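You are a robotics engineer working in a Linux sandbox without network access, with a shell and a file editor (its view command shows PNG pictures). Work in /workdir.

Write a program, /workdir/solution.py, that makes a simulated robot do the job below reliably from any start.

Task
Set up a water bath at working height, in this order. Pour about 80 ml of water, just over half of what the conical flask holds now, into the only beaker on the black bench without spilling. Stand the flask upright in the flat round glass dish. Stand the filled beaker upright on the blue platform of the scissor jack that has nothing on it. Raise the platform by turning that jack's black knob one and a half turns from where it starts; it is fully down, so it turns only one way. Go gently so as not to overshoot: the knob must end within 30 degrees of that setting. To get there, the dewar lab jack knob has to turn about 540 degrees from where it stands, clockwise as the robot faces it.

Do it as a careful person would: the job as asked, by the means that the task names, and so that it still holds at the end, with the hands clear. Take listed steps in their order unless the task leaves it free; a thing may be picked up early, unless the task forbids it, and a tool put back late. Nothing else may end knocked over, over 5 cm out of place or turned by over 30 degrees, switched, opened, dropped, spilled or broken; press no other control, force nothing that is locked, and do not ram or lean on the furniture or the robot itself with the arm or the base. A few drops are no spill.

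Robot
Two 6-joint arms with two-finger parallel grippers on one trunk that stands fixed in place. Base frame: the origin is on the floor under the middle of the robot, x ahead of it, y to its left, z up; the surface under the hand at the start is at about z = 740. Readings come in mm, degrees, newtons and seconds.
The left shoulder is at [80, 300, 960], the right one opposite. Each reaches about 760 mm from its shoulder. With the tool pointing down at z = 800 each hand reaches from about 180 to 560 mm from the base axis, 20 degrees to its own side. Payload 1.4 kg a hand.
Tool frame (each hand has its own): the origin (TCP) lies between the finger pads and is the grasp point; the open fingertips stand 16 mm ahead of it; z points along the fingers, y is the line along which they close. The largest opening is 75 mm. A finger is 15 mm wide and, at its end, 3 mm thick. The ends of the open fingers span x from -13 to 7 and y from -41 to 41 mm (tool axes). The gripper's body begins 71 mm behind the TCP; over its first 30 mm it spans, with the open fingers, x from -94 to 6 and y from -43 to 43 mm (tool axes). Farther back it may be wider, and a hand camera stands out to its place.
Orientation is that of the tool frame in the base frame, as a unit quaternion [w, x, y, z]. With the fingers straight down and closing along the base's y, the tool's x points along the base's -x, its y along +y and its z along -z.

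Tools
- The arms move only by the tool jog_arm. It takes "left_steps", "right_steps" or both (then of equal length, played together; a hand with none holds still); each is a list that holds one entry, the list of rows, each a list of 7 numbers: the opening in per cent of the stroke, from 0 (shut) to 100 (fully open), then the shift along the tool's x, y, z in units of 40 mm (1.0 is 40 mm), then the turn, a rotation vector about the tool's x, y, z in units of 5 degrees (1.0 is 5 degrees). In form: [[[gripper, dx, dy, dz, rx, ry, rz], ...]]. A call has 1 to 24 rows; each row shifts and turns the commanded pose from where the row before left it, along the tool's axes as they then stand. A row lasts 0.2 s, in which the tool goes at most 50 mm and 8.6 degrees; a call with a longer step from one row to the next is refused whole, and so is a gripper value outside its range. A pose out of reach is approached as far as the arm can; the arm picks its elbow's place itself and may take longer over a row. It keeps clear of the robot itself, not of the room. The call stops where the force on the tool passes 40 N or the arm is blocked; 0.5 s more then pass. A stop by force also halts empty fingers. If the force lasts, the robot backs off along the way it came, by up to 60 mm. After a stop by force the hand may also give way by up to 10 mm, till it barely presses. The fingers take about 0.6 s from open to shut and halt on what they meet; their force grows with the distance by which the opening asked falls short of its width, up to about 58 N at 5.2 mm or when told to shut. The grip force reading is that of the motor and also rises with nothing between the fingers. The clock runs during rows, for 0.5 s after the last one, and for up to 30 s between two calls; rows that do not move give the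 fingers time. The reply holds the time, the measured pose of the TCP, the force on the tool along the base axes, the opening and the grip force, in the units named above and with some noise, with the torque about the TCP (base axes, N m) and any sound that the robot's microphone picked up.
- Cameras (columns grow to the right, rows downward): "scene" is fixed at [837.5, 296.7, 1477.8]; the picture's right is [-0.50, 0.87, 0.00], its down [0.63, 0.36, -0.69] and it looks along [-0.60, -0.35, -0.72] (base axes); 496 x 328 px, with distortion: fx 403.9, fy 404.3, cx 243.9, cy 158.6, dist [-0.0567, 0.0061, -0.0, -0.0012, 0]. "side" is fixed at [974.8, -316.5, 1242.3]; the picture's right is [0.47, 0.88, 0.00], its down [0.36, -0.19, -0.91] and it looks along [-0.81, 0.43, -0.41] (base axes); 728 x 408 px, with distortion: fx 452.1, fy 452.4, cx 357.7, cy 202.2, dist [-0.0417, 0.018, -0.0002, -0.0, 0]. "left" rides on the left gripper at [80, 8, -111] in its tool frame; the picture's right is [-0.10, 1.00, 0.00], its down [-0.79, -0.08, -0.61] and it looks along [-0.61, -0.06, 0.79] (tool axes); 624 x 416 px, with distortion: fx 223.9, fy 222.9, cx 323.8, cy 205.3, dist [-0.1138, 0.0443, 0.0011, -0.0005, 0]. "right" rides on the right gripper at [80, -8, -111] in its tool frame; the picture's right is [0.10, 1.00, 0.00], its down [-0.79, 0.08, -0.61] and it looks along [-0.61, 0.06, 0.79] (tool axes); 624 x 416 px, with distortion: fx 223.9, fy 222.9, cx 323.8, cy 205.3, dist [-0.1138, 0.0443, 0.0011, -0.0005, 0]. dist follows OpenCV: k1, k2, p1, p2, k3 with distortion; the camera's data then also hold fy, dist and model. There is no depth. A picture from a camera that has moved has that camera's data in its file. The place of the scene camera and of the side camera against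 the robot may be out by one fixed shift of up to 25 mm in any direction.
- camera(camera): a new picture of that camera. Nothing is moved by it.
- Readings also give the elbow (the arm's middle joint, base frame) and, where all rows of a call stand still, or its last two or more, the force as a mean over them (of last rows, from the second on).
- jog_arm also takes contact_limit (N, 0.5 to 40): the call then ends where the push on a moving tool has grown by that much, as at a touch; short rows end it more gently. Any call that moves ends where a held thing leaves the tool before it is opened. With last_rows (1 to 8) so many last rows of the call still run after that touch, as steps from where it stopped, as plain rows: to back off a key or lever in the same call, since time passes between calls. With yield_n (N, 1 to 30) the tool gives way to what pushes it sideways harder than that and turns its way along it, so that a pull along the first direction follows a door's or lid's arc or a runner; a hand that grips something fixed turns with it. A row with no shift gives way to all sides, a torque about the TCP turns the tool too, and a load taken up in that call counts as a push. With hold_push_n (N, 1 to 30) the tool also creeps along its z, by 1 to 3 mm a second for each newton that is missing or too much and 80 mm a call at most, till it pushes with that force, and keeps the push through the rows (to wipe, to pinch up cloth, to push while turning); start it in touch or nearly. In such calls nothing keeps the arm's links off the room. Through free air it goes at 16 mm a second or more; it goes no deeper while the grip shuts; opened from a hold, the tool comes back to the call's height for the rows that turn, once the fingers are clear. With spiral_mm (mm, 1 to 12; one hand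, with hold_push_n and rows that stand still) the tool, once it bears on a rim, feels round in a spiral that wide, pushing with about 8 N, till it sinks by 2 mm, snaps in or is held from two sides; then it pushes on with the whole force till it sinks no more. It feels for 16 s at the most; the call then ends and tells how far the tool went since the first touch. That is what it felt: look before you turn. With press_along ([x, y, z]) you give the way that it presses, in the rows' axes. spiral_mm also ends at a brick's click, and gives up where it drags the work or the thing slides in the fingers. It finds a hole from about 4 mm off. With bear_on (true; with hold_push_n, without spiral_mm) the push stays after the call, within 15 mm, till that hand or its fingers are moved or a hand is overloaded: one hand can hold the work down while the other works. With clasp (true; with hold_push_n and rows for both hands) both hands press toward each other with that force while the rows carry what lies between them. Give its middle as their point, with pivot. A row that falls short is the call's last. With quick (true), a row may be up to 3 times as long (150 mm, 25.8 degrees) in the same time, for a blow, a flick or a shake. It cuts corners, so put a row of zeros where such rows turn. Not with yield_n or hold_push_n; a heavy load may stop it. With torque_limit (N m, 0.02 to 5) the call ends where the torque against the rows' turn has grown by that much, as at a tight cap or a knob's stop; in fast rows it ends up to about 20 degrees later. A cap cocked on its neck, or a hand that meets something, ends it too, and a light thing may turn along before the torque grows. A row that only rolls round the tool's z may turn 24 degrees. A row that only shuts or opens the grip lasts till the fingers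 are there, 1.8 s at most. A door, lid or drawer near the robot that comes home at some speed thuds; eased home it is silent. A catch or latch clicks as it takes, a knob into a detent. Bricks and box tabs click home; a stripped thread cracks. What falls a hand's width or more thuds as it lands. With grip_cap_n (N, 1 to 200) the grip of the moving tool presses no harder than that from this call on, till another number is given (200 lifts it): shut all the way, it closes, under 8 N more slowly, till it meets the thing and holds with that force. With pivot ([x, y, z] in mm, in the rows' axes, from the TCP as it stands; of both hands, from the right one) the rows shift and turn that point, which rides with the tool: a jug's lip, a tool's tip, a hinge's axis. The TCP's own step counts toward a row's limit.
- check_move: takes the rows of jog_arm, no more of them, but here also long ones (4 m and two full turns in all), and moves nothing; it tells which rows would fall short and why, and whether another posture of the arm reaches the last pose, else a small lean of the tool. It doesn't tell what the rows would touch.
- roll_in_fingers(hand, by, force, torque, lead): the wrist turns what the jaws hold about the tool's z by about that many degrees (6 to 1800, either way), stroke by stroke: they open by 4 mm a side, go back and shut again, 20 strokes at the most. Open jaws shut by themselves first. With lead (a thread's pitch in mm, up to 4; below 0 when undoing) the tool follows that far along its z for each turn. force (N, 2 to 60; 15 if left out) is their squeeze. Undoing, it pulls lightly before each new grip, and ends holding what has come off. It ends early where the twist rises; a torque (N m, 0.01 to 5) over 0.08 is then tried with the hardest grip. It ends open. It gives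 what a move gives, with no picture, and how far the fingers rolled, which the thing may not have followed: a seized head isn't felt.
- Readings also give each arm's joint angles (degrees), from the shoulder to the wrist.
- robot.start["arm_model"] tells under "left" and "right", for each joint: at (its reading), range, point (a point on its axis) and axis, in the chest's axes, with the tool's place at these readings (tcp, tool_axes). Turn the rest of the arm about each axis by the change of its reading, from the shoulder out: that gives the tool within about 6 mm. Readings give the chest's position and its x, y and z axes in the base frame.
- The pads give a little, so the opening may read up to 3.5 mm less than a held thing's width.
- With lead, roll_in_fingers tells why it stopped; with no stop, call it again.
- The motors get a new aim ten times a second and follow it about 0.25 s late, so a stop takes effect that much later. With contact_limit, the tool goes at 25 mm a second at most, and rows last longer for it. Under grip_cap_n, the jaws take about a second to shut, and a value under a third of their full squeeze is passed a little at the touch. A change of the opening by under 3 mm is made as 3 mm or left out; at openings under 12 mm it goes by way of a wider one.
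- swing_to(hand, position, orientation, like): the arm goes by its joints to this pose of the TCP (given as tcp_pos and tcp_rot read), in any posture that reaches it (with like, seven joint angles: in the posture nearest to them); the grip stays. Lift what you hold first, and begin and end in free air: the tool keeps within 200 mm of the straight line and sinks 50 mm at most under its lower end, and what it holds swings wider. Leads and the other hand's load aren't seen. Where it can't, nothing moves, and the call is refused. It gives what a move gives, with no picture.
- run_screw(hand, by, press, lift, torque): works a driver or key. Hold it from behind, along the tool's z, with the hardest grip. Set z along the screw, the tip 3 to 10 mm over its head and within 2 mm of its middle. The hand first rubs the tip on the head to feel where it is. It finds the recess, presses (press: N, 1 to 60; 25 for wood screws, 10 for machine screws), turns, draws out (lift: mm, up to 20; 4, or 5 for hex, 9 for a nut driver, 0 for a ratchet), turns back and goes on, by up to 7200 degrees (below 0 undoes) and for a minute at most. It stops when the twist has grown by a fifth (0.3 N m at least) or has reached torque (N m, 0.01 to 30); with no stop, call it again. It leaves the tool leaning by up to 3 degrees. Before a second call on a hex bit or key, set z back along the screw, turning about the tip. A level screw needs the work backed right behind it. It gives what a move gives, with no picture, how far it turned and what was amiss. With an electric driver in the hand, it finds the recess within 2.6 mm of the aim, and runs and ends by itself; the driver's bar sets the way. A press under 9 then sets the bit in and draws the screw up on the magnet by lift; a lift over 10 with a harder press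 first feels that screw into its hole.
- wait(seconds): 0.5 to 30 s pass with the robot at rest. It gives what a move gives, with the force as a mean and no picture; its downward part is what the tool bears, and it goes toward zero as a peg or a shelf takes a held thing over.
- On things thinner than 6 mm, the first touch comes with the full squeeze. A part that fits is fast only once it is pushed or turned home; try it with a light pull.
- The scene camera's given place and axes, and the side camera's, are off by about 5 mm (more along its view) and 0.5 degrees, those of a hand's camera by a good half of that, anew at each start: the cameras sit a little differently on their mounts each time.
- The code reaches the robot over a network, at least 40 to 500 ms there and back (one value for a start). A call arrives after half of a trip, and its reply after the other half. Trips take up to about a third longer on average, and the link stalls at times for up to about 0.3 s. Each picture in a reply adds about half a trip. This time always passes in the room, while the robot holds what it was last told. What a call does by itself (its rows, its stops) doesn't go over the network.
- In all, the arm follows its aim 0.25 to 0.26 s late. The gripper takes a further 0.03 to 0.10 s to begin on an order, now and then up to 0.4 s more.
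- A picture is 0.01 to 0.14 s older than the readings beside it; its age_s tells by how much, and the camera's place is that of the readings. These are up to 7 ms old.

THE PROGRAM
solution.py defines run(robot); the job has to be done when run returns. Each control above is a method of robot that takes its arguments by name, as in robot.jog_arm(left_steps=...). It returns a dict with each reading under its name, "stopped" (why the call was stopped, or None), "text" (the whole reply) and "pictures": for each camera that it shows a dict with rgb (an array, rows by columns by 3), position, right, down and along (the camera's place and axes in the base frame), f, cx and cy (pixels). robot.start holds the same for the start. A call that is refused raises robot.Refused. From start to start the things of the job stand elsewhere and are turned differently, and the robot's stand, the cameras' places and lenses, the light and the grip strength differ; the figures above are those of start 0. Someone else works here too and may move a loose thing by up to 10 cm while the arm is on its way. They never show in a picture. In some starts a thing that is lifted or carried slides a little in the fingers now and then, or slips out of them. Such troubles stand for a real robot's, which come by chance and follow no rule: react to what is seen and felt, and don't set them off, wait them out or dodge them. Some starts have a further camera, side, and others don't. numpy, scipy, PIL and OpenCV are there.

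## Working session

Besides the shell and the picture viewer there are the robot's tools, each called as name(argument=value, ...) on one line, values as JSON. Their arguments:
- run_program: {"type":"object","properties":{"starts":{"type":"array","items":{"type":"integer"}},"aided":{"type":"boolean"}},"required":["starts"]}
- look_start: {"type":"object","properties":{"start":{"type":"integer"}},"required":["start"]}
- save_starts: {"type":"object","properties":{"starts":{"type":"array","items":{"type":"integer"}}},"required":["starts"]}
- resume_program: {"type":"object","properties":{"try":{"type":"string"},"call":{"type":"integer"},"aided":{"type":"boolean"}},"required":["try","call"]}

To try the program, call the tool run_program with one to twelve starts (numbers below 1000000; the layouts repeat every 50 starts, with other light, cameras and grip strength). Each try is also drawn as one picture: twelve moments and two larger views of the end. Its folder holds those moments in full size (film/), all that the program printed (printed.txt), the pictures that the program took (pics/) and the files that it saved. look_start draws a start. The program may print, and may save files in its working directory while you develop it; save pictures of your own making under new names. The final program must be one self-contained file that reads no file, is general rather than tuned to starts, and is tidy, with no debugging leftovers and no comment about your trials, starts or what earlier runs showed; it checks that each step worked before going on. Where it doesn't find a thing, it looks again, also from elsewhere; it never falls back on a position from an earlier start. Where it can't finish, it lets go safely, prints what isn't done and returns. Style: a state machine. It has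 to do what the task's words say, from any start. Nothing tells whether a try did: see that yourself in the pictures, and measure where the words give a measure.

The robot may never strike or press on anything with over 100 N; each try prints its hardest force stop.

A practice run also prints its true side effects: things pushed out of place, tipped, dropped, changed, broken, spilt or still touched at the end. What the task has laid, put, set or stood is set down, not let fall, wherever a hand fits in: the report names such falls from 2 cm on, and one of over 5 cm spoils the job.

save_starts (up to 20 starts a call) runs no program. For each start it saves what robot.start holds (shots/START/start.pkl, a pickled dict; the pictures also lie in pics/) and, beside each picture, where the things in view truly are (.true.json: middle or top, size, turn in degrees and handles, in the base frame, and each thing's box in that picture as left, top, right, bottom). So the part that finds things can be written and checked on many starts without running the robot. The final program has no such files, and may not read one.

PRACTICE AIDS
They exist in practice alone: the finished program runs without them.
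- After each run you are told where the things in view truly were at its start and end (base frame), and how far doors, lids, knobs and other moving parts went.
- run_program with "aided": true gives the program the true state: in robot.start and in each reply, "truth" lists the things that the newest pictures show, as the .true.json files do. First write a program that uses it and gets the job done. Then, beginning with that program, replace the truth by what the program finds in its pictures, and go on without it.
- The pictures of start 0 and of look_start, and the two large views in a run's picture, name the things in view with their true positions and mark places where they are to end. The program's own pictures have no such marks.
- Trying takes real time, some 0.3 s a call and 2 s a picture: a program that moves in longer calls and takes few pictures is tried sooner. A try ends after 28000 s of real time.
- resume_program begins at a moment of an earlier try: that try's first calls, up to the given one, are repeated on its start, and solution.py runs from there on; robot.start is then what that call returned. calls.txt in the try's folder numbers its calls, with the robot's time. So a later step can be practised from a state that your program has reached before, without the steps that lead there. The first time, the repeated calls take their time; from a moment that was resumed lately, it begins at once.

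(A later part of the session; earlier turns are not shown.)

View /workdir/v/a.png

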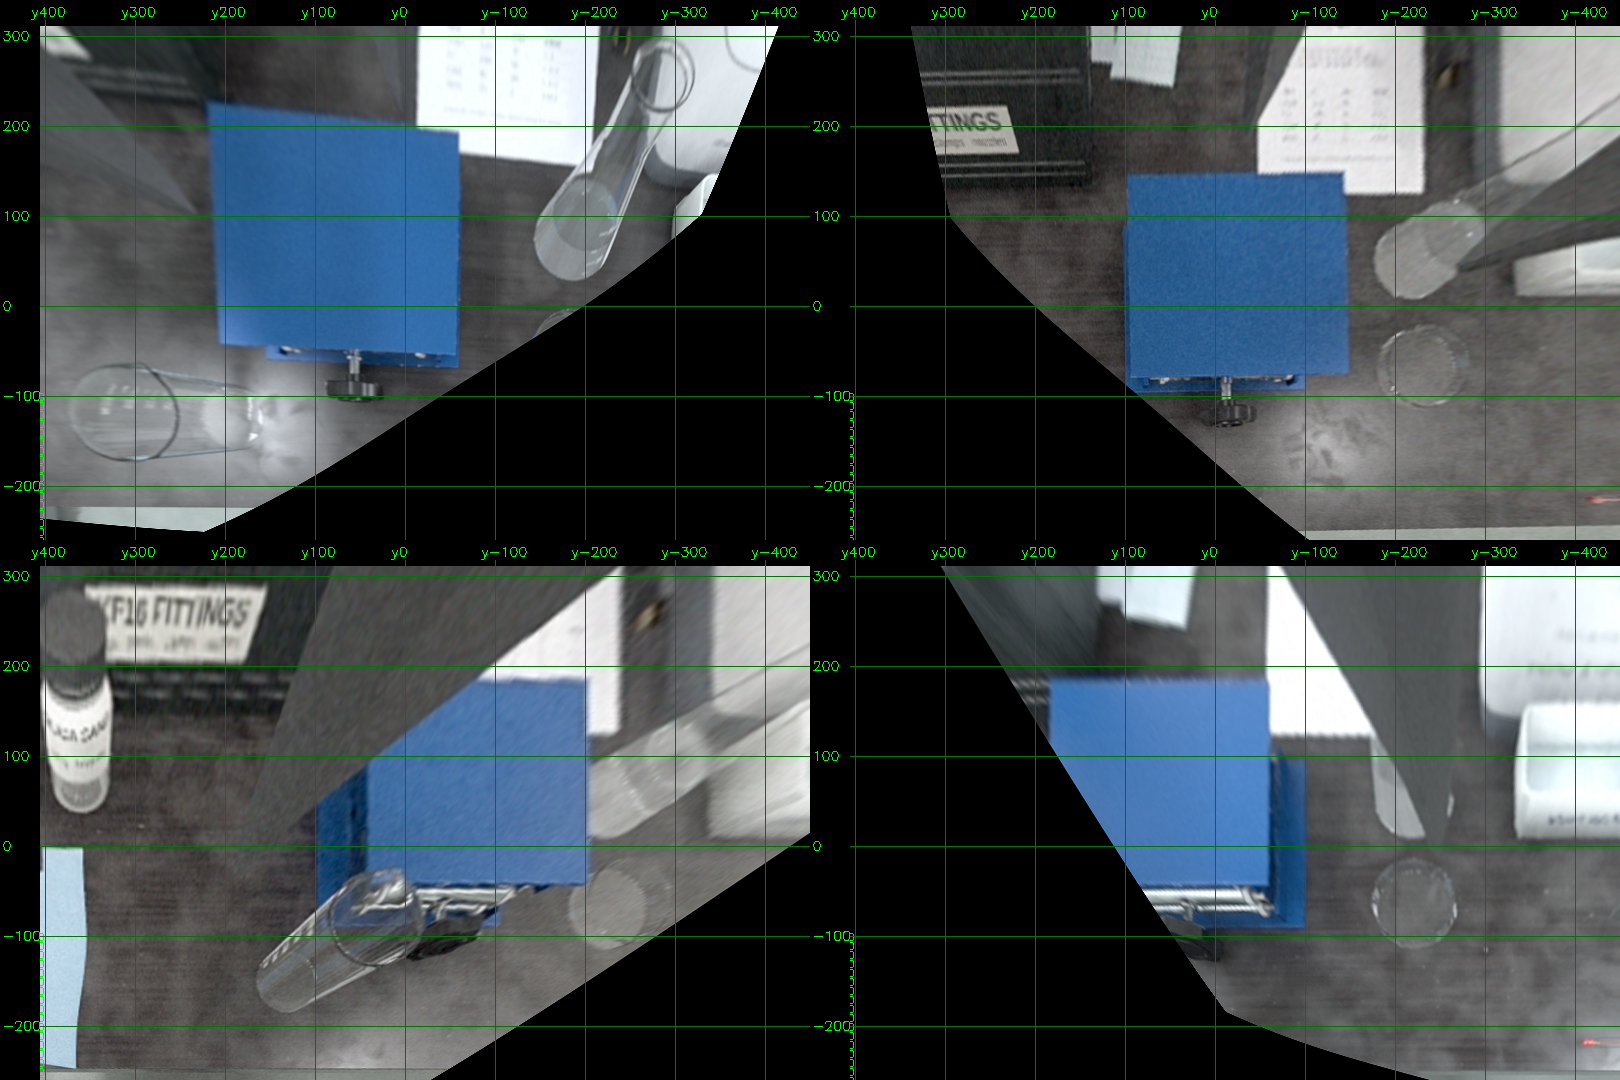

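```bash
cd /workdir && wc -l src/*.py && cat src/p5_arm.py
```

```text
  177 src/p1_geom.py
  296 src/p2_cal.py
  145 src/p3_glass.py
   26 src/p4_knob.py
  192 src/p5_arm.py
  126 src/p6_plan.py
  265 src/p7_rig.py
  241 src/p8_hands.py
  473 src/p9_job.py
 1941 total


# ---------------------------------------------------------------- moving an arm

class Trouble(Exception):
    """A step did not work."""


class Arm:
    """Moves one hand to true poses, allowing for the calibration and for the lag and sag of its soft joints."""

    STIFFNESS = np.array([80.0, 80, 80, 10, 10, 10])

    def __init__(self, robot, hand, calibration):
        self.robot, self.hand, self.calibration = robot, hand, calibration
        self.opening = 100.0
        self.sag, self.direction = np.zeros(6), np.zeros(6)
        self.thing, self.grasp, self.taken_from, self.mass, self.held_width = None, None, None, 0.0, 0.0
        self.read(robot.start)
        self.command, self.target, self.in_step = self.reading, self.q, False

    def read(self, reply):
        w, x, y, z = reply[self.hand + "_tcp_rot"]
        self.reading = (np.array(reply[self.hand + "_tcp_pos"], float), Rotation.from_quat([x, y, z, w]).as_matrix())
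        self.q = np.delete(np.array(reply[self.hand + "_joint angles"], float), 2)
        self.width = float(reply[self.hand + "_grip_width"])

    @property
    def pose(self):
        """Where the tool truly is."""
        p0, R0 = forward(self.hand, self.q)
        p, R = self.calibration.true_pose(self.hand, self.q)
        return p + R @ R0.T @ (self.reading[0] - p0), R @ R0.T @ self.reading[1]

    @property
    def load_pose(self):
        """Where the held thing truly is."""
        return compose(self.pose, self.grasp)

    @property
    def load_balls(self):
        return None if self.thing is None else balls_at(self.thing.balls(), self.grasp)

    @property
    def holds(self):
        """Whether the thing that was taken still keeps the fingers apart."""
        return self.thing is not None and self.width > max(self.held_width - 7, 0.75 * self.opening + 0.8)

    @property
    def aim(self):
        """The true pose that the tool was last sent to."""
        return self.calibration.true_pose(self.hand, self.target)

    def joints(self, pose):
        q = self.calibration.joints_for(self.hand, pose)
        if joint_margin(q) < -6:
            raise Trouble("a pose is out of the %s arm's reach" % self.hand)
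        return np.clip(q, JOINT_LOW + 1, JOINT_HIGH - 1)

    def lag(self, q):
        """Degrees by which friction holds each joint back; the shoulder's grows with the reach."""
        reach = np.hypot(*(forward(self.hand, q)[0] - arm_root(self.hand))[:2])
        return np.array([0.18, max(0.2, (reach - 90) / 480), 0.42, 0.27, 0.25, 0.27])

    def droop(self, q):
        """Degrees by which the load pulls each joint off its command."""
        if not self.mass:
            return np.zeros(6)
        centre = (self.grasp[0] + 45 * self.grasp[1][:, 2], np.eye(3))
        heights = np.array([compose(forward(self.hand, q + d), centre)[0][2] for d in np.vstack([np.zeros(6), np.eye(6)])])
        return -9.81e-3 * self.mass * (heights[1:] - heights[0]) / DEG ** 2 / self.STIFFNESS

    def _command_for(self, q):
        moving = abs(q - self.target) > 0.04
        self.direction = np.where(moving, np.sign(q - self.target), self.direction)
        self.target = q
        command = q + self.sag + self.lag(q) * self.direction - self.droop(q)
        return forward(self.hand, np.clip(command, JOINT_LOW + 0.3, JOINT_HIGH - 0.3))

    def _send(self, commands):
        """Plays commanded poses as rows, rounded as the robot rounds them. Returns why it stopped, or None."""
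        rows = []
        for command in commands:
            for pose in between(self.command, command, 48, 8.4):
                shift, axes = compose(invert(self.command), pose)
                shift, twist = shift.round(1), turn_of(axes).round(2)
                rows.append([self.opening, *(shift / 40), *(twist / 5)])
                self.command = compose(self.command, (shift, turn(twist)))
        for k in range(0, len(rows), 24):
            steps = [[[float(x) for x in row] for row in rows[k:k + 24]]]
            reply = self.robot.jog_arm(**{self.hand + "_steps": steps})
            self.read(reply)
            stop = reply["stopped"] or ("out of reach" if "hand out of reach" in reply["text"] else None)
            if stop:
                self.command, self.target, self.direction = self.reading, self.q, np.zeros(6)
                self.in_step = False
                return stop
        return None

    def regain_step(self):
        """At first and after a stop the commanded pose is known only roughly; an absolute move makes it exact."""
        if self.in_step:
            return
        x, y, z, w = Rotation.from_matrix(self.command[1]).as_quat()
        try:
            reply = self.robot.swing_to(hand=self.hand, position=self.command[0].tolist(), orientation=[w, x, y, z],
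                                        like=np.insert(self.q, 2, 0).tolist())
        except self.robot.Refused:
            return
        self.read(reply)
        self.in_step = not reply["stopped"]

    def lead(self, poses):
        """One row for each true pose."""
        stop = self.follow_joints([self.joints(pose) for pose in poses])
        if stop:
            raise Trouble("the %s arm was stopped: %s" % (self.hand, stop))

    def follow_joints(self, path):
        return self._send([self._command_for(q) for q in path])

    def move(self, pose, step=20.0, angle=5.0):
        """Straight line to a true pose."""
        self.lead(smooth([self.aim, pose], step, angle))

    def rest(self):
        self._send([self.command] * 2)

    def bear(self, mass):
        """Takes up a weight (kg), or hands it over to what the thing stands on, without moving the tool."""
        commands, sag = [], self.sag
        for share, self.mass in zip(np.linspace(1, 0, 6), np.linspace(self.mass, mass, 6)):
            self.sag, self.direction = sag * share, self.direction * share
            commands.append(self._command_for(self.target))
        self._send(commands[1:])

    def relax(self):
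        """Stops pressing and bearing: commands the pose that the tool has."""
        self.sag, self.direction, self.mass = np.zeros(6), np.zeros(6), 0.0
        self.target = self.joints(self.pose)
        self._send(between(self.command, self._command_for(self.target), 3, 1))

    def grip(self, width):
        self.opening = float(np.clip(width / 0.75, 0, 100))
        self.rest()

    def feel_load(self):
        """Whether the held thing has slid down to its lip, which parts the fingers; the grasp follows it."""
        if not self.holds:
            raise Trouble("the %s has slipped out" % self.thing.name)
        slid, self.held_width = self.width > self.held_width + 1.2, self.width
        if slid:
            to_lip = self.thing.height - 3 - invert(self.grasp)[0][2]
            self.grasp = moved(self.grasp, -to_lip * self.grasp[1][:, 2])
        return slid

    def convey(self, poses):
        """Leads the held thing along in short legs, so that a slide is felt before the thing runs into anything."""
        for k in range(0, len(poses), 3):
            self.lead(poses[k:k + 3])
            if self.feel_load():
                raise Trouble("the %s has slid in the fingers" % self.thing.name)

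    def settle(self, tolerance=2.0, tries=2):
        """Works the joints through their friction until the tool is at its aim, within so many mm and degrees."""
        pose = self.aim
        goal = self.joints(pose)
        for _ in range(tries):
            p, R = self.pose
            if np.linalg.norm(p - pose[0]) + np.linalg.norm(turn_of(R.T @ pose[1])) < tolerance:
                return
            miss = goal - self.joints(self.pose)
            wanted = abs(miss) > 0.06
            self.sag = self.sag + wanted * (miss - (goal - self.target))
            self.direction = np.where(wanted, np.sign(miss), self.direction)
            self.target = np.where(wanted, goal, self.target)
            self._send([self._command_for(self.target)] * 2)

    def glance(self):
        """A picture from the hand's camera, placed by the calibration as it stands."""
        view = View(self.hand, self.robot.camera(camera=self.hand)["pictures"][self.hand])
        view.joints = self.q
        view.hide_hand(self.width)
        self.calibration.place(view)
        return view

    def look(self, spread=0.3):
        """A picture taken at rest; where it shows the jack, it also improves the calibration."""
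        self.rest()
        view = self.glance()
        self.calibration.add(view, spread)
        return view
```

```bash
cd /workdir && cat src/p8_hands.py
```

```text
# ---------------------------------------------------------------- handling the glassware

GRIP_HEIGHT, GRIP_WIDTH = {FLASK: 117.0, BEAKER: 50.0}, {FLASK: 35.5, BEAKER: 69.0}
AZIMUTHS = sorted(range(-110, 111, 10), key=abs)
SIGHT_DIP = 32.0  # with flatter fingers the camera does not show the foot of a held thing
ON_RIM, IN_DISH = 14.0, 11.5  # the flask's foot is as wide as the dish, and sinks into it only this little
LIGHT_SQUEEZE = 3.2  # mm; fingers that were told to shut would flick a slipping beaker over


def nominal_grasp(thing, dip):
    """The thing's pose in the tool's axes, with the fingers `dip` degrees below level; its own x is where they head."""
    return invert((GRIP_HEIGHT[thing] * UP, tool_axes(0, dip)))


def dip_of(grasp):
    return -np.arcsin(grasp[1][2, 2]) / DEG


def holding(place, az, grasp, axes=np.eye(3)):
    """The tool's pose when what it holds is at a place, upright unless `axes` lean, and the fingers head to `az`."""
    return compose((place, axes @ rot_z(az)), invert(grasp))


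def backed_off(pose, distance):
    return moved(pose, -distance * pose[1][:, 2])


def sighting(grip, grasp, distance=75.0):
    """A pose short of a grip, with the fingers dipped so far that the camera shows the whole thing."""
    p, R = backed_off(grip, distance)
    return p, R @ rot_y(max(10.0, 43 - dip_of(grasp)))


class Hands(Rig):
    """Takes things and stands them down."""

    def plan_grip(self, hand, thing, place, grasp, axes=np.eye(3)):
        """From which azimuth the hand can take the thing at a place, or leave it there: (azimuth, margin)."""
        bearing = azimuth(place - arm_root(hand))
        there = [other for other, known in self.places.items() if other is thing or apart(known, place) < 25]

        def poses_of(az):
            pose = holding(place, az, grasp, axes)
            return pose, backed_off(pose, 75), moved(pose, 30 * UP), sighting(pose, grasp), sighting(pose, grasp, 48)

        return self.best(hand, [bearing + a for a in AZIMUTHS], poses_of, self.room(hand, there, PARKED), plenty=20)

    def plan_transfer(self, thing, goals, hands, dips):
        """The first hand, dip and goal with room to take the thing from its place to there, else the roomiest."""
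        best = (None, 2.0)
        for hand, dip in itertools.product(hands, dips):
            grasp = nominal_grasp(thing, dip)
            at_start = self.plan_grip(hand, thing, self.places[thing], grasp, self.axes_of(thing))[1]
            for goal in goals if at_start > best[1] else ():
                margin = min(at_start, self.plan_grip(hand, thing, goal, grasp)[1])
                if margin >= 12:
                    return hand, dip, goal
                if margin > best[1]:
                    best = ((hand, dip, goal), margin)
        if best[0] is None:
            raise Trouble("there is no room to move the %s" % thing.name)
        return best[0]

    def spare_places(self, hand, thing, grasp, near, needed):
        """Free places on the bench where the hand can leave the thing with this margin, the nearest first."""
        spots = self.jack.to_base(plan_grid((-50, 0), 300, 20, BENCH).reshape(-1, 3))
        gaps = self.room(hand, [thing], PARKED).gaps(np.c_[spots + 20 * UP, np.full(len(spots), thing.radius)], False)
        spots = spots[(gaps > 30) & (self.jack.to_own(spots)[:, 0] > BENCH_EDGE + 50)]
        return (spot for spot in sorted(spots, key=lambda spot: apart(spot, near))
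                if self.plan_grip(hand, thing, spot, grasp)[1] > needed)

    def close_in(self, hand, thing, grasp):
        """Brings the open fingers round a thing, looking as it goes. Returns the azimuth to which they head."""
        arm = self.arms[hand]
        for _ in range(5):
            known, axes = self.places[thing], self.axes_of(thing)
            az, margin = self.plan_grip(hand, thing, known, grasp, axes)
            if margin < 2:
                raise Trouble("the %s cannot be gripped where it stands" % thing.name)
            self.go(hand, sighting(holding(known, az, grasp, axes), grasp))
            place = self.spot(thing, arm.look())
            hidden = place is None
            place = self.places[thing] = self.locate(thing, hand) if hidden else place
            if np.linalg.norm(place - known) > 7:
                continue
            if hidden:
                self.go(hand, sighting(holding(place, az, grasp, axes), grasp))
            arm.move(sighting(holding(place, az, grasp, axes), grasp, 48), 10)
            nearer, match = (place, 1.0) if hidden else thing.refine([arm.look()], place, axes)
            if match > 0.6 * thing.threshold and apart(nearer, place) < 4:
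                self.places[thing] = (place + nearer) / 2
                grip = holding(self.places[thing], az, grasp, axes)
                arm.move(backed_off(grip, 35), 8)
                arm.settle()
                arm.move(grip, 7)
                arm.settle()
                return az
            arm.move(sighting(holding(place, az, grasp, axes), grasp), 10)
        raise Trouble("the %s does not stay in place" % thing.name)

    def take(self, hand, thing, dip, mass):
        """Grips a thing and lifts it clear."""
        arm, grasp = self.arms[hand], nominal_grasp(thing, dip)
        arm.grip(75)
        az = self.close_in(hand, thing, grasp)
        arm.grip(0)
        if abs(arm.width - GRIP_WIDTH[thing]) > 5:
            raise Trouble("the fingers missed the %s" % thing.name)
        if thing is BEAKER:
            arm.grip(arm.width - LIGHT_SQUEEZE)
        arm.thing, arm.taken_from, arm.held_width = thing, self.places.pop(thing), arm.width
        place, axes = compose(invert(arm.pose), (arm.taken_from, self.axes_of(thing) @ rot_z(az)))
        arm.grasp = (place * [1, 0, 1], rot_y(turn_of(axes @ grasp[1].T)[1]) @ grasp[1])
        self.leans.pop(thing, None)
        arm.target = arm.joints(arm.pose)
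        arm.bear(mass)
        arm.move(holding(arm.taken_from + 28 * UP, az, arm.grasp), 8)
        self.check_grip(hand)

    def follow_load(self, hand):
        """Looks how the held thing lies in the fingers now. Returns the picture, and whether it has slid down."""
        arm = self.arms[hand]
        view = arm.look()
        if arm.feel_load():
            return view, True
        whole = dip_of(arm.grasp) > SIGHT_DIP
        shape, pivots = HELD_FLASK if arm.thing is FLASK else arm.thing, range(-12, 13, 2) if whole else (-3, 0, 3)
        kept, lower = (fit_in_hand(shape, view, arm.pose, arm.grasp, pivots, slides, (-1, 0, 1), 1.2)
                       for slides in (np.arange(-6, 8, 1.5), np.arange(-36, -11, 1.5)))
        slid = lower[0] > max(kept[0] + 0.07, 0.65 * shape.threshold)
        if slid:
            arm.grasp = lower[1]
        elif whole and arm.thing is FLASK:
            match, grasp = fit_in_hand(FLASK, view, arm.pose, arm.grasp, np.arange(-16, 16.1, 0.5), [0], np.arange(-3, 3.1, 0.5), 0.8)
            arm.grasp = grasp if match > FLASK.threshold else arm.grasp
        elif whole and kept[0] > shape.threshold and abs(dip_of(kept[1]) - dip_of(arm.grasp)) > 7:
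            arm.grasp = kept[1]
        return view, slid

    def follow_tipped_flask(self, hand, view):
        """Whether a picture shows that the tipped flask's weight has turned it about the pads; the grasp follows it."""
        arm = self.arms[hand]
        lip = fit_in_hand(FAR_LIP, view, arm.pose, arm.grasp, range(-6, 4, 3), range(-3, 4), (-1, 0, 1), 0.8)[0]
        kept, sunk = (fit_in_hand(HELD_FLASK, view, arm.pose, arm.grasp, pivots, range(-6, 7), (-1, 0, 1), 1.2)
                      for pivots in (range(-9, 7, 3), range(-39, -14, 3)))
        turned = lip < FAR_LIP.threshold and sunk[0] > kept[0] + 0.18
        if turned:
            arm.grasp = sunk[1]
        return turned

    def check_grip(self, hand):
        """Makes sure that the thing is still held as it was taken. Returns the picture."""
        view, slid = self.follow_load(hand)
        if slid:
            raise Trouble("the %s has slid in the fingers" % self.arms[hand].thing.name)
        return view

    def bring(self, hand, place, height):
        """Carries the held thing to hang upright over a place. Returns the azimuth to which the fingers head."""
        arm = self.arms[hand]
        az, margin = self.plan_grip(hand, arm.thing, place, arm.grasp)
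        if margin < 0:
            raise Trouble("the %s cannot be set down there" % arm.thing.name)
        self.carry(hand, holding(place + height * UP, az, arm.grasp))
        return az

    def touch_down(self, hand, place, az):
        """Lowers the held thing toward a place in small steps. Returns the height at which it stops following, or None."""
        arm = self.arms[hand]
        arm.move(holding(place + 6 * UP, az, arm.grasp), 3)
        for _ in range(8):
            before = arm.load_pose[0][2]
            arm.lead(between(arm.aim, moved(arm.aim, -3 * UP), 1.6, 1))
            if before - arm.load_pose[0][2] < 1.2 and arm.pose[0][2] > arm.aim[0][2] + 2:
                return arm.load_pose[0][2]
        return None

    def lower(self, hand, place):
        """Lowers the held thing upright onto a place. Returns whether it came all the way down."""
        arm = self.arms[hand]
        foot, axes = arm.load_pose
        if apart(foot, place) < 15 and foot[2] < place[2] + 12:
            az = azimuth(axes[:, 0])
        else:
            az = self.bring(hand, place, 28)
            self.follow_load(hand)
            arm.move(holding(place + 18 * UP, az, arm.grasp), 6)
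            arm.settle(tolerance=2.5, tries=3)
        self.touch_down(hand, place, az)
        return arm.load_pose[0][2] < place[2] + 11

    def stand(self, hand, place):
        """Sets the held thing down at a place; if something is in the way there, at a spare place on the bench."""
        arm = self.arms[hand]
        if not self.lower(hand, place) and place[2] == BENCH:
            arm.move(moved(arm.aim, 35 * UP), 8)
            spare = (spot for spot in self.spare_places(hand, arm.thing, arm.grasp, place, 9) if apart(spot, place) > 110)
            place = next(spare, place)
            self.lower(hand, place)
        self.let_go(hand, place)

    def put_back(self, hand, suits=lambda place: True):
        """Stands the held thing on the bench: where it came from, or else on the nearest spare place that suits."""
        arm = self.arms[hand]
        places = itertools.chain([arm.taken_from] if arm.taken_from[2] == BENCH else [],
                                 self.spare_places(hand, arm.thing, arm.grasp, arm.taken_from, 6))
        self.stand(hand, next(filter(suits, places), arm.taken_from))

    def let_go(self, hand, place):
        """Hands the weight over to the support, opens the fingers and draws them away."""
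        arm = self.arms[hand]
        arm.relax()
        self.places[arm.thing], arm.thing = place, None
        arm.grip(75)
        arm.move(backed_off(arm.aim, 75), 8)

    def free_hand(self, hand):
        """After trouble: stands down what the hand still holds, or else opens it and draws it back."""
        arm = self.arms[hand]
        arm.rest()
        if arm.holds:
            arm.regain_step()
            return self.put_back(hand)
        if arm.thing is not None:
            self.places[arm.thing], arm.thing = self.landing(arm.load_pose[0]), None
            arm.bear(0.0)
        if arm.opening < 100 or self.room(hand).clearance(arm, arm.q, arm.width) < 5:
            arm.grip(34 if self.at_the_knob(hand) else 75)
            arm.move(backed_off(arm.aim, 60), 8)
        arm.regain_step()

    def landing(self, point):
        """Where a thing comes to stand that leaves the fingers at this point."""
        if (abs(self.jack.to_own(point)[:2]) < PLATE_HALF + 15).all():
            return at_height(point, PLATE_TOP)
        return at_height(point, BENCH + IN_DISH * (DISH in self.places and apart(point, self.places[DISH]) < 20))

    def at_the_knob(self, hand):
        return np.linalg.norm(self.jack.to_own(self.arms[hand].pose[0]) - [KNOB_X, 0, KNOB_Z]) < 66
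```

```bash
cd /workdir && cat src/p9_job.py
```

```text
# ---------------------------------------------------------------- the job

WANTED_ML, WANTED_TURN = 80.0, 540.0
FLASK_KG, BEAKER_KG = 0.26, 0.09  # as they stand at the start
POURING_DIPS, FLASK_DIPS, BEAKER_DIPS = (15, 25, 40), (55, 40, 70), (35, 45, 30)
POISED = (55.0, 62.0)  # tilt and extra height at which the flask arrives over the beaker
BRIMMING, STEEPEST = 70.0, 104.0  # tilts between which the water runs
POUR_SWEEP = ((96.0, 0.0), POISED, (80.0, 0.0), (55.0, 0.0), (68.0, 0.0))
PINCH_RADIUS = 27.0  # from the knob's axis to the TCP
LONGEST_STROKE = 35.0  # well under the angle from lobe to lobe, so that the lobes tell how far the knob has followed
SEEKING = np.array([(-4.5, 0, 0), (0, 4, 0), (4, 0, 0), (0, -4, 0), (-3, -1, 0), (2.5, 0, 0)])  # mm from the dish's middle


def pouring(beaker, way, grasp, tilt, higher=0.0):
    """The tool's pose with the flask's lip over the beaker, tipped toward the azimuth way[0] and spun by way[1]."""
    az, spin = way
    tip = turn(tilt * heading(az + 90))
    above_rim = np.interp(tilt, (50, 60, 70, 80, 90), (64, 49, 38, 30, 26)) + higher
    lip = beaker + (BEAKER.height + above_rim) * UP + 2 * heading(az)
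    return compose((lip - tip @ (145 * UP + 16 * heading(az)), tip @ rot_z(az + spin)), invert(grasp))


def at_knob(jack, angle, side, turned, radius):
    """Tool pose with the fingers on the knob's two faces, `angle` degrees from straight above toward the jack's left."""
    outward = jack.R @ rot_x(-angle)[:, 2]
    closing = side * jack.R[:, 0]
    centre = jack.to_base([KNOB_X, 0, KNOB_Z + KNOB_RISE * turned])
    return centre + radius * outward, np.c_[np.cross(outward, closing), closing, -outward]


class Job(Hands):
    """A state machine: each state does one step, checks it, and returns the state that follows."""

    MOST_STATES, MOST_TROUBLES = 80, 10

    def __init__(self, robot):
        super().__init__(robot)
        self.pourer, self.pouring_dip = "right", POURING_DIPS[0]
        self.poured, self.dish_offset = 0.0, np.zeros(3)
        self.turned, self.last_swing, self.doubtful_miss, self.first_phase = 0.0, 0.0, 0.0, None
        self.open_steps = [("pouring 80 ml into the beaker", self.arrange, [FLASK, BEAKER, DISH]),
                           ("standing the flask in the dish", self.stand_flask, [FLASK, BEAKER, DISH]),
                           ("standing the beaker on the jack", self.stand_beaker, [BEAKER]),
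                           ("turning the knob", self.turn_knob, [])]

    @property
    def helper(self):
        return OTHER[self.pourer]

    def run(self):
        state, troubles = self.prepare, 0
        for _ in range(self.MOST_STATES):
            try:
                state = state()
            except (Trouble, self.robot.Refused) as trouble:
                print("Trouble:", trouble)
                state, troubles = self.recover, troubles + 1
            if state is None or troubles == self.MOST_TROUBLES:
                break
        self.withdraw()
        for name, *_ in self.open_steps:
            print("Not done:", name)

    # ---- states

    def prepare(self):
        self.find_jack()
        self.survey([FLASK, BEAKER, DISH])
        self.pourer = "left" if self.jack.to_own(self.places[FLASK])[1] > 0 else "right"
        return self.next_step

    def next_step(self):
        return self.open_steps[0][1] if self.open_steps else None

    def step_done(self):
        del self.open_steps[0]
        return self.next_step

    def recover(self):
        """Frees the hands and takes stock of the bench again."""
        if self.calibration.jack is None:
            return self.prepare
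        for hand in SIDE:
            self.free_hand(hand)
        for hand in SIDE:
            self.park(hand)
        if abs(self.turned) < LONGEST_STROKE and self.jack_has_moved(self.pourer):
            self.find_jack()
        loose = self.open_steps[0][2]
        if loose and all(self.places.get(thing, BENCH * UP)[2] == BENCH for thing in loose):
            self.survey(loose)
        return self.next_step

    def arrange(self):
        """Sees that the beaker stands where the flask can be tipped over it."""
        self.pourer, self.pouring_dip, _ = self.plan_transfer(FLASK, [self.places[FLASK]], [self.pourer, self.helper], POURING_DIPS)
        grasp, place = nominal_grasp(FLASK, self.pouring_dip), self.locate(BEAKER, self.helper)
        if place[2] == BENCH and self.plan_pour(place, grasp, 9):
            return self.pour
        hand, dip, _ = self.plan_transfer(BEAKER, [place], [self.helper], BEAKER_DIPS)
        for needed in (14, 9):
            for spot in self.spare_places(hand, BEAKER, nominal_grasp(BEAKER, dip), place, needed):
                if self.plan_pour(spot, grasp, needed):
                    self.take(hand, BEAKER, dip, BEAKER_KG + self.poured / 1000)
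                    self.stand(hand, spot)
                    self.locate(BEAKER, hand)
                    return self.pour
        raise Trouble("there is no place to pour")

    def pour(self):
        arm, watcher = self.arms[self.pourer], self.arms[self.helper]
        if arm.thing is None:
            self.take(self.pourer, FLASK, self.pouring_dip, FLASK_KG - self.poured / 1000)
        known = self.places[BEAKER]
        plan = self.plan_pour(known, arm.grasp, 9) or self.plan_pour(known, arm.grasp, 3)
        if not plan:
            return self.put_flask_back
        way, watch = plan
        self.go(self.helper, watch)
        self.carry(self.pourer, pouring(known, way, arm.grasp, *POISED))
        if self.follow_tipped_flask(self.pourer, self.check_grip(self.pourer)):
            raise Trouble("the flask has turned in the fingers")
        beaker = self.spot(BEAKER, watcher.look())
        if beaker is None or apart(beaker, known) > 8:
            self.locate(BEAKER, self.helper)
            return self.pour
        self.places[BEAKER] = beaker
        try:
            filled = self.fill(beaker, way)
        finally:
            self.tip_to(beaker, way, POISED[0], 2.5)
            arm.move(pouring(beaker, way, arm.grasp, *POISED), 12)
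            self.follow_tipped_flask(self.pourer, arm.look())
        if not filled:
            return self.pour
        self.step_done()
        return self.put_flask_back

    def put_flask_back(self):
        """Stands the flask where it can be taken again with steep fingers."""
        steep = nominal_grasp(FLASK, FLASK_DIPS[0])
        self.put_back(self.pourer, lambda place: self.plan_grip(self.pourer, FLASK, place, steep)[1] > 6)
        return self.next_step

    def stand_flask(self):
        """Takes the flask anew with steep fingers, so that the camera shows its foot, and feels it into the dish."""
        self.park(self.helper)
        if FLASK in self.leans:
            return self.lift_flask_off
        if self.places[FLASK][2] == BENCH + IN_DISH:
            return self.check_flask
        dish = self.locate(DISH, self.pourer)
        hand, dip, _ = self.plan_transfer(FLASK, [dish + IN_DISH * UP], [self.pourer, self.helper], FLASK_DIPS)
        self.take(hand, FLASK, dip, FLASK_KG - self.poured / 1000)
        self.seat_flask(hand, self.aim_at_dish(hand))
        return self.check_flask

    def lift_flask_off(self):
        """Moves a flask that sits badly from the dish to the bench, where it can be taken straight again."""
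        hand, dip, _ = self.plan_transfer(FLASK, [self.places[FLASK]], [self.pourer], FLASK_DIPS)
        self.take(hand, FLASK, dip, FLASK_KG - self.poured / 1000)
        return self.put_flask_back

    def check_flask(self):
        foot = self.places[FLASK]
        views = list(filter(None, [self.look_at(self.pourer, foot + 40 * UP, swing, 45, 260) for swing in (-25, 30)]))
        match, place, lean = FLASK.fit_lean(views, foot)
        if match < FLASK.threshold:
            self.places[FLASK] = at_height(foot, BENCH)
            raise Trouble("the flask is not seen in the dish")
        dish, match = DISH.search(views, plan_grid(place, 60, 3.0, BENCH).reshape(-1, 3))
        beside = match > DISH.threshold and apart(dish, place) > 14
        if beside or np.linalg.norm(lean) > 5:
            self.places[FLASK], self.leans[FLASK] = place, lean
            self.places[DISH] = dish if beside else self.places[DISH]
            self.dish_offset += 0 if beside else 4 * unit(np.cross(lean, UP))
            raise Trouble("the flask does not sit in the dish")
        self.park(self.pourer)
        return self.step_done

    def stand_beaker(self):
        if self.well_on_platform(self.locate(BEAKER, self.helper)):
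            return self.check_beaker
        toward = unit(at_height(arm_root(self.helper) - self.jack.origin, 0))
        goals = [at_height(self.jack.origin + offset * toward, PLATE_TOP) for offset in (0, 15, 30)]
        hand, dip, goal = self.plan_transfer(BEAKER, goals, [self.helper, self.pourer], BEAKER_DIPS)
        self.take(hand, BEAKER, dip, BEAKER_KG + self.poured / 1000)
        self.stand(hand, goal)
        return self.check_beaker

    def check_beaker(self):
        for hand, swing in itertools.product((self.helper, self.pourer), (0, 30)):
            view = self.look_at(hand, self.places[BEAKER] + 30 * UP, swing, 45, 260)
            place = view and self.spot(BEAKER, view)
            if place is not None and self.well_on_platform(place):
                return self.step_done
        raise Trouble("the beaker is not seen on the platform")

    def well_on_platform(self, place):
        return place[2] == PLATE_TOP and (abs(self.jack.to_own(place)[:2]) < PLATE_HALF - BEAKER.radius - 10).all()

    def turn_knob(self):
        for hand in SIDE:
            self.park(hand)
        hand, side, first, last = self.plan_strokes()
        views = self.plan_knob_views(hand, side, first, last)
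        self.arms[hand].grip(34)
        for _ in range(int(1.3 * WANTED_TURN / (first - last)) + 6):
            self.read_knob(views)
            left = WANTED_TURN - self.turned
            if abs(left) > 8:
                stroke, middle = left / np.ceil(abs(left) / (first - last)), (first + last) / 2
                self.stroke(hand, side, middle + stroke / 2, middle - stroke / 2)
            elif not self.doubtful_miss:
                return self.step_done
        raise Trouble("the knob does not follow the hand")

    def withdraw(self):
        """Leaves both hands empty and clear, as far as that can be done safely."""
        for action, hand in itertools.product((self.free_hand, self.park) if self.open_steps else (self.park,), SIDE):
            try:
                action(hand)
            except (Trouble, self.robot.Refused) as trouble:
                print("Trouble:", trouble)

    # ---- pouring

    def plan_pour(self, beaker, grasp, needed):
        """A way of tipping the flask over a beaker, and a pose to watch it from, with this margin; or None.

        Tipped sideways, the flask cannot sink about the pads; tipped forward, its stream misses the lower finger.
        """
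        hand, arm = self.pourer, self.arms[self.pourer]
        room = self.room(hand, [FLASK, BEAKER], PARKED)
        room.posts.append((beaker, 27, BENCH + 80))
        bearing, load = azimuth(beaker - arm_root(hand)), balls_at(FLASK.balls(), grasp)
        spins = np.array([61, 53]) - 0.4 * dip_of(grasp)
        ways = [(bearing + side * a, -side * spin) for spin in spins for a in range(50, 141, 10) for side in (1, -1)]
        sweeps = [[pouring(beaker, way, grasp, *stage) for stage in POUR_SWEEP] for way in ways]
        margins = np.array([self.margin(hand, sweep, room, 35, load, needed) for sweep in sweeps])
        for i in np.argsort(-np.minimum(margins, 15), kind="stable")[:8]:
            if margins[i] > needed:
                watch = self.plan_watch(beaker, np.array([np.vstack([
                    arm_balls(arm, arm.joints(pose), 35), balls_at(load, pose)]) for pose in sweeps[i]]))
                if watch is not None:
                    return ways[i], watch
        return None

    def plan_watch(self, beaker, swept):
        """A pose clear of the pouring arm's sweep from which the helper sees the water rise, best against bare bench; or None."""
        hand, point = self.helper, beaker + 25 * UP
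        room = self.room(hand, [BEAKER])
        room.posts.append((beaker, BEAKER.radius, BENCH + BEAKER.height))
        room.other_arm = np.vstack([room.other_arm, *swept])
        sight = Room(self.jack, other_arm=np.vstack(swept[[0, 2]]))
        options = []
        for az in azimuth(beaker - arm_root(hand)) + np.arange(-90, 91, 15):
            behind = np.array([[*(beaker + rot_z(az) @ [ahead, aside, 2]), 0] for ahead in (58, 102) for aside in (-24, 24)])
            backdrop = min(sight.gaps(behind, False).min(), self.jack.to_own(behind[:, :3])[:, 0].min() - BENCH_EDGE, 0) / 2
            options += [(distance / 20 + abs(roll) / 20 + elevation / 4 - backdrop, az, elevation, distance, 25, roll)
                        for elevation in (28, 36) for distance in (240, 280, 320) for roll in (0, -40, 40)]
        for _, *option in sorted(options):
            pose = look_pose(hand, point, *option)
            if self.margin(hand, [pose], room, enough=8) > 8:
                eye = pose[0] + pose[1] @ CAMERA_PLACE[hand]
                line = np.array([[*(point + (eye - point) * t), 15] for t in np.linspace(0.2, 0.9, 8)])
                if sight.gaps(line, False).min() > 0:
                    return pose
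        return None

    def tip_to(self, beaker, way, tilt, pace):
        """Tips the flask about its lip, by `pace` degrees a row."""
        arm = self.arms[self.pourer]
        now = np.arccos(compose(arm.aim, arm.grasp)[1][2, 2]) / DEG
        stations = [pouring(beaker, way, arm.grasp, t) for t in np.linspace(now, tilt, int(abs(tilt - now) / 5) + 2)]
        arm.lead(smooth([arm.aim] + stations, 4 * pace, pace))

    def fill(self, beaker, way):
        """Tips the flask little by little until the beaker holds enough. Returns False if the beaker is lost to view."""
        arm, watcher = self.arms[self.pourer], self.arms[self.helper]
        tilt = BRIMMING
        self.tip_to(beaker, way, tilt, 2.5)
        arm.settle(tolerance=3)
        views = [watcher.glance() for _ in range(2)]
        place, match = BEAKER.refine(views, beaker)
        gauge = LevelGauge(views, place, self.poured)

        def read(pause, count):
            self.robot.wait(seconds=pause)
            views = [watcher.glance() for _ in range(count)]
            content = float(np.median([gauge.millilitres(view) for view in views]))
            if BEAKER.refine(views[-1:], place)[1] < 0.55 * BEAKER.threshold or content > self.poured + 50:
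                return False
            self.poured, arm.mass = content, FLASK_KG - content / 1000
            return True

        while match > 0.7 * BEAKER.threshold and tilt < STEEPEST:
            tilt += 1.8 if self.poured == 0 else np.clip((WANTED_ML - self.poured) / 25, 0.4, 1.3)
            self.tip_to(beaker, way, tilt, 0.5)
            if not read(*((1.0, 1) if self.poured < 45 else (2.5, 2))):
                return False
            if self.poured > WANTED_ML - 3:
                self.tip_to(beaker, way, tilt - 7, 1.5)
                if not read(5.0, 3):
                    return False
                if self.poured > WANTED_ML - 5:
                    return True
        if tilt < STEEPEST:
            return False
        raise Trouble("the water does not run")

    # ---- the dish

    def plan_dish_view(self, hand):
        """A tool pose near the dish from which the camera sees it past the held flask, or None."""
        arm, dish, room = self.arms[hand], self.places[DISH], self.room(hand, other=PARKED)
        az = self.plan_grip(hand, FLASK, dish + IN_DISH * UP, arm.grasp)[0]
        if az is None:
            raise Trouble("the dish is out of reach")
        rim = dish + np.array([50 * heading(a) for a in range(0, 360, 30)])

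        def poses_of(option):
            swing, ahead, aside, height = option
            pose = holding(dish + rot_z(az + swing) @ [ahead, aside, height], az + swing, arm.grasp)
            eye = pose[0] + pose[1] @ CAMERA_PLACE[hand]
            seen = (rim - eye) @ pose[1] @ CAMERA_AXES[hand]
            seen = seen[:, :2] / seen[:, 2:]
            clear = (seen[:, 1] > -0.95).all() and (seen[:, 1] < -0.1).all() and (abs(seen[:, 0]) < 1.2).all()
            return [pose] if clear and not room.hides(eye, dish) else [moved(pose, 1e4 * UP)]

        options = [(swing, ahead, aside, height) for height in (30, 65, 100) for swing in (0, -20, 20, -45, 45)
                   for ahead in (0, -30, -60, -90, -130) for aside in (-110, 110)]
        option, margin = self.best(hand, options, poses_of, room, arm.width, arm.load_balls, 15)
        return poses_of(option)[0] if margin >= 3 else None

    def aim_at_dish(self, hand):
        """Looks at the dish and the held flask in one picture. Returns the place to aim the flask's foot at."""
        for _ in range(3):
            known, pose = self.places[DISH], self.plan_dish_view(hand)
            if pose is None:
                return known
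            self.carry(hand, pose)
            dish = self.spot(DISH, self.check_grip(hand))
            if dish is None:
                break
            self.places[DISH] = dish
            if apart(dish, known) < 7:
                return dish
        raise Trouble("the dish is not where it was")

    def seat_flask(self, hand, dish):
        """Sets the foot lightly on the rim and slides it once round the middle; once it has dropped in, the dish goes along."""
        arm = self.arms[hand]
        az = self.bring(hand, dish, 32)
        seen = self.spot(DISH, self.check_grip(hand))
        if seen is not None and apart(seen, dish) > 20:
            self.places[DISH] = seen
            raise Trouble("the dish has been moved")
        path = dish + self.dish_offset + SEEKING @ rot_z(az).T
        arm.move(holding(path[0] + (ON_RIM + 9) * UP, az, arm.grasp), 4)
        arm.settle()
        if self.touch_down(hand, path[0] + ON_RIM * UP, az) is None:
            raise Trouble("the flask finds no rim")
        for goal in path[1:]:
            for _ in range(7):
                way, press = at_height(goal - arm.load_pose[0], 0), arm.pose[0][2] - arm.aim[0][2]
                if np.linalg.norm(way) < 1.6:
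                    break
                arm.lead([moved(arm.aim, 2 * unit(way) + np.clip(press - 3.5, -1, 1) * UP)])
        self.places[DISH] = at_height(arm.load_pose[0], BENCH)
        self.let_go(hand, self.places[DISH] + IN_DISH * UP)

    # ---- the knob

    def plan_strokes(self):
        """The hand, the way round it is held, and the first and last angle of a stroke amid the widest free arc."""
        def margin(hand, side, angle):
            room, least = self.room(hand, other=PARKED), np.inf
            for radius in (PINCH_RADIUS, 55, 73):
                q = self.calibration.joints_for(hand, at_knob(self.jack, angle, side, 0, radius))
                if joint_margin(q) < 0:
                    return -1.0
                least = min(least, joint_margin(q) + 3, room.gaps(arm_balls(self.arms[hand], q, 34)[FAR_FROM_TIPS]).min())
            return least

        angles = np.arange(-50, 56, 2.5)
        margins = {way: np.array([margin(*way, angle) for angle in angles]) for way in itertools.product(SIDE, (1, -1))}
        for needed, shortest in ((8, 25), (5, 15), (2, 10)):
            runs = [(*way, angles[run.stop - 1], angles[run.start]) for way, row in margins.items()
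                    for run, in ndimage.find_objects(ndimage.label(row > needed)[0])]
            runs = [run for run in runs if run[2] - run[3] >= shortest]
            if runs:
                hand, side, first, last = max(runs, key=lambda run: run[2] - run[3])
                spare = max(0.0, first - last - LONGEST_STROKE) / 2
                return hand, side, first - spare, last + spare
        raise Trouble("the knob is out of reach")

    def plan_knob_views(self, hand, side, first, last):
        """Hands and poses that see the knob's face, the best first; the idle hand has to keep clear of the strokes."""
        arm, centre, idle_room = self.arms[hand], self.jack.to_base([KNOB_FACE, 0, KNOB_Z]), self.room(OTHER[hand])
        idle_room.other_arm = np.vstack([arm_balls(arm, arm.joints(at_knob(self.jack, a, side, 0, r)), 34)
                                         for a in np.linspace(first, last, 6) for r in (PINCH_RADIUS, 73)])
        options = []
        for watcher, room, bonus in ((OTHER[hand], idle_room, 0.1), (hand, None, 0.0)):
            poses = [self.viewpoint(watcher, centre, self.jack.yaw, elevation, 230, 30, room) for elevation in (30, 42)]
            options += [(unit(centre - pose[0] - pose[1] @ CAMERA_PLACE[watcher]) @ self.jack.R[:, 0] + bonus, watcher, pose)
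                        for pose in filter(None, poses)]
        return [option[1:] for option in sorted(options, key=lambda option: -option[0])]

    def see_lobes(self, views):
        """The lobes' angle, from the first of these views that shows them."""
        for hand, pose in views:
            self.go(hand, pose)
            self.arms[hand].rest()
            phase, match = lobe_phase(self.arms[hand].glance(), self.jack, KNOB_Z + KNOB_RISE * self.turned)
            if match > 0.4:
                return phase
        raise Trouble("the knob is not seen")

    def read_knob(self, views):
        """Corrects the count of degrees by where the lobes are seen; a large correction needs two pictures in a row."""
        phase = self.see_lobes(views)
        if self.first_phase is None:
            self.first_phase = phase
        miss = wrap(phase - self.first_phase - self.turned, 360 / LOBES)
        if abs(miss) > 8:
            slipped = self.doubtful_miss - self.last_swing / 3
            miss = slipped + wrap(miss - slipped, 360 / LOBES)
        if abs(miss) > 8 and not self.doubtful_miss:
            self.doubtful_miss = miss
        else:
            self.turned, self.doubtful_miss = self.turned + miss, 0.0
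        self.last_swing = 0.0

    def stroke(self, hand, side, first, last):
        """Pinches the knob's faces, swings the hand round its axis, and lets go."""
        arm = self.arms[hand]

        def pose(angle, radius, more=0.0):
            return at_knob(self.jack, angle, side, self.turned + more, radius)

        def angle_now():
            outward = -arm.pose[1][:, 2] @ self.jack.R
            return np.arctan2(outward[1], outward[2]) / DEG

        if self.at_the_knob(hand):
            arm.lead(smooth([arm.aim] + [pose(a, 55) for a in np.linspace(angle_now(), first, 6)], 15, 6))
        else:
            self.go(hand, pose(first, 73))
        radius = PINCH_RADIUS
        for _ in range(4):
            arm.move(pose(first, radius), 7)
            short = (pose(first, PINCH_RADIUS)[0] - arm.pose[0]) @ arm.pose[1][:, 2]
            if short < 2:
                break
            radius -= min(short, 4)
        arm.grip(0)
        if not 10 < arm.width < 24:
            raise Trouble("the fingers missed the knob")
        before = angle_now()
        try:
            arm.lead(smooth([pose(a, radius, first - a) for a in np.linspace(first, last, 13)], 10, 4))
        finally:
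            self.last_swing = 0.97 * (before - angle_now())
            self.turned += self.last_swing
        arm.grip(34)
        arm.move(pose(last, 55), 9)


def run(robot):
    Job(robot).run()
```

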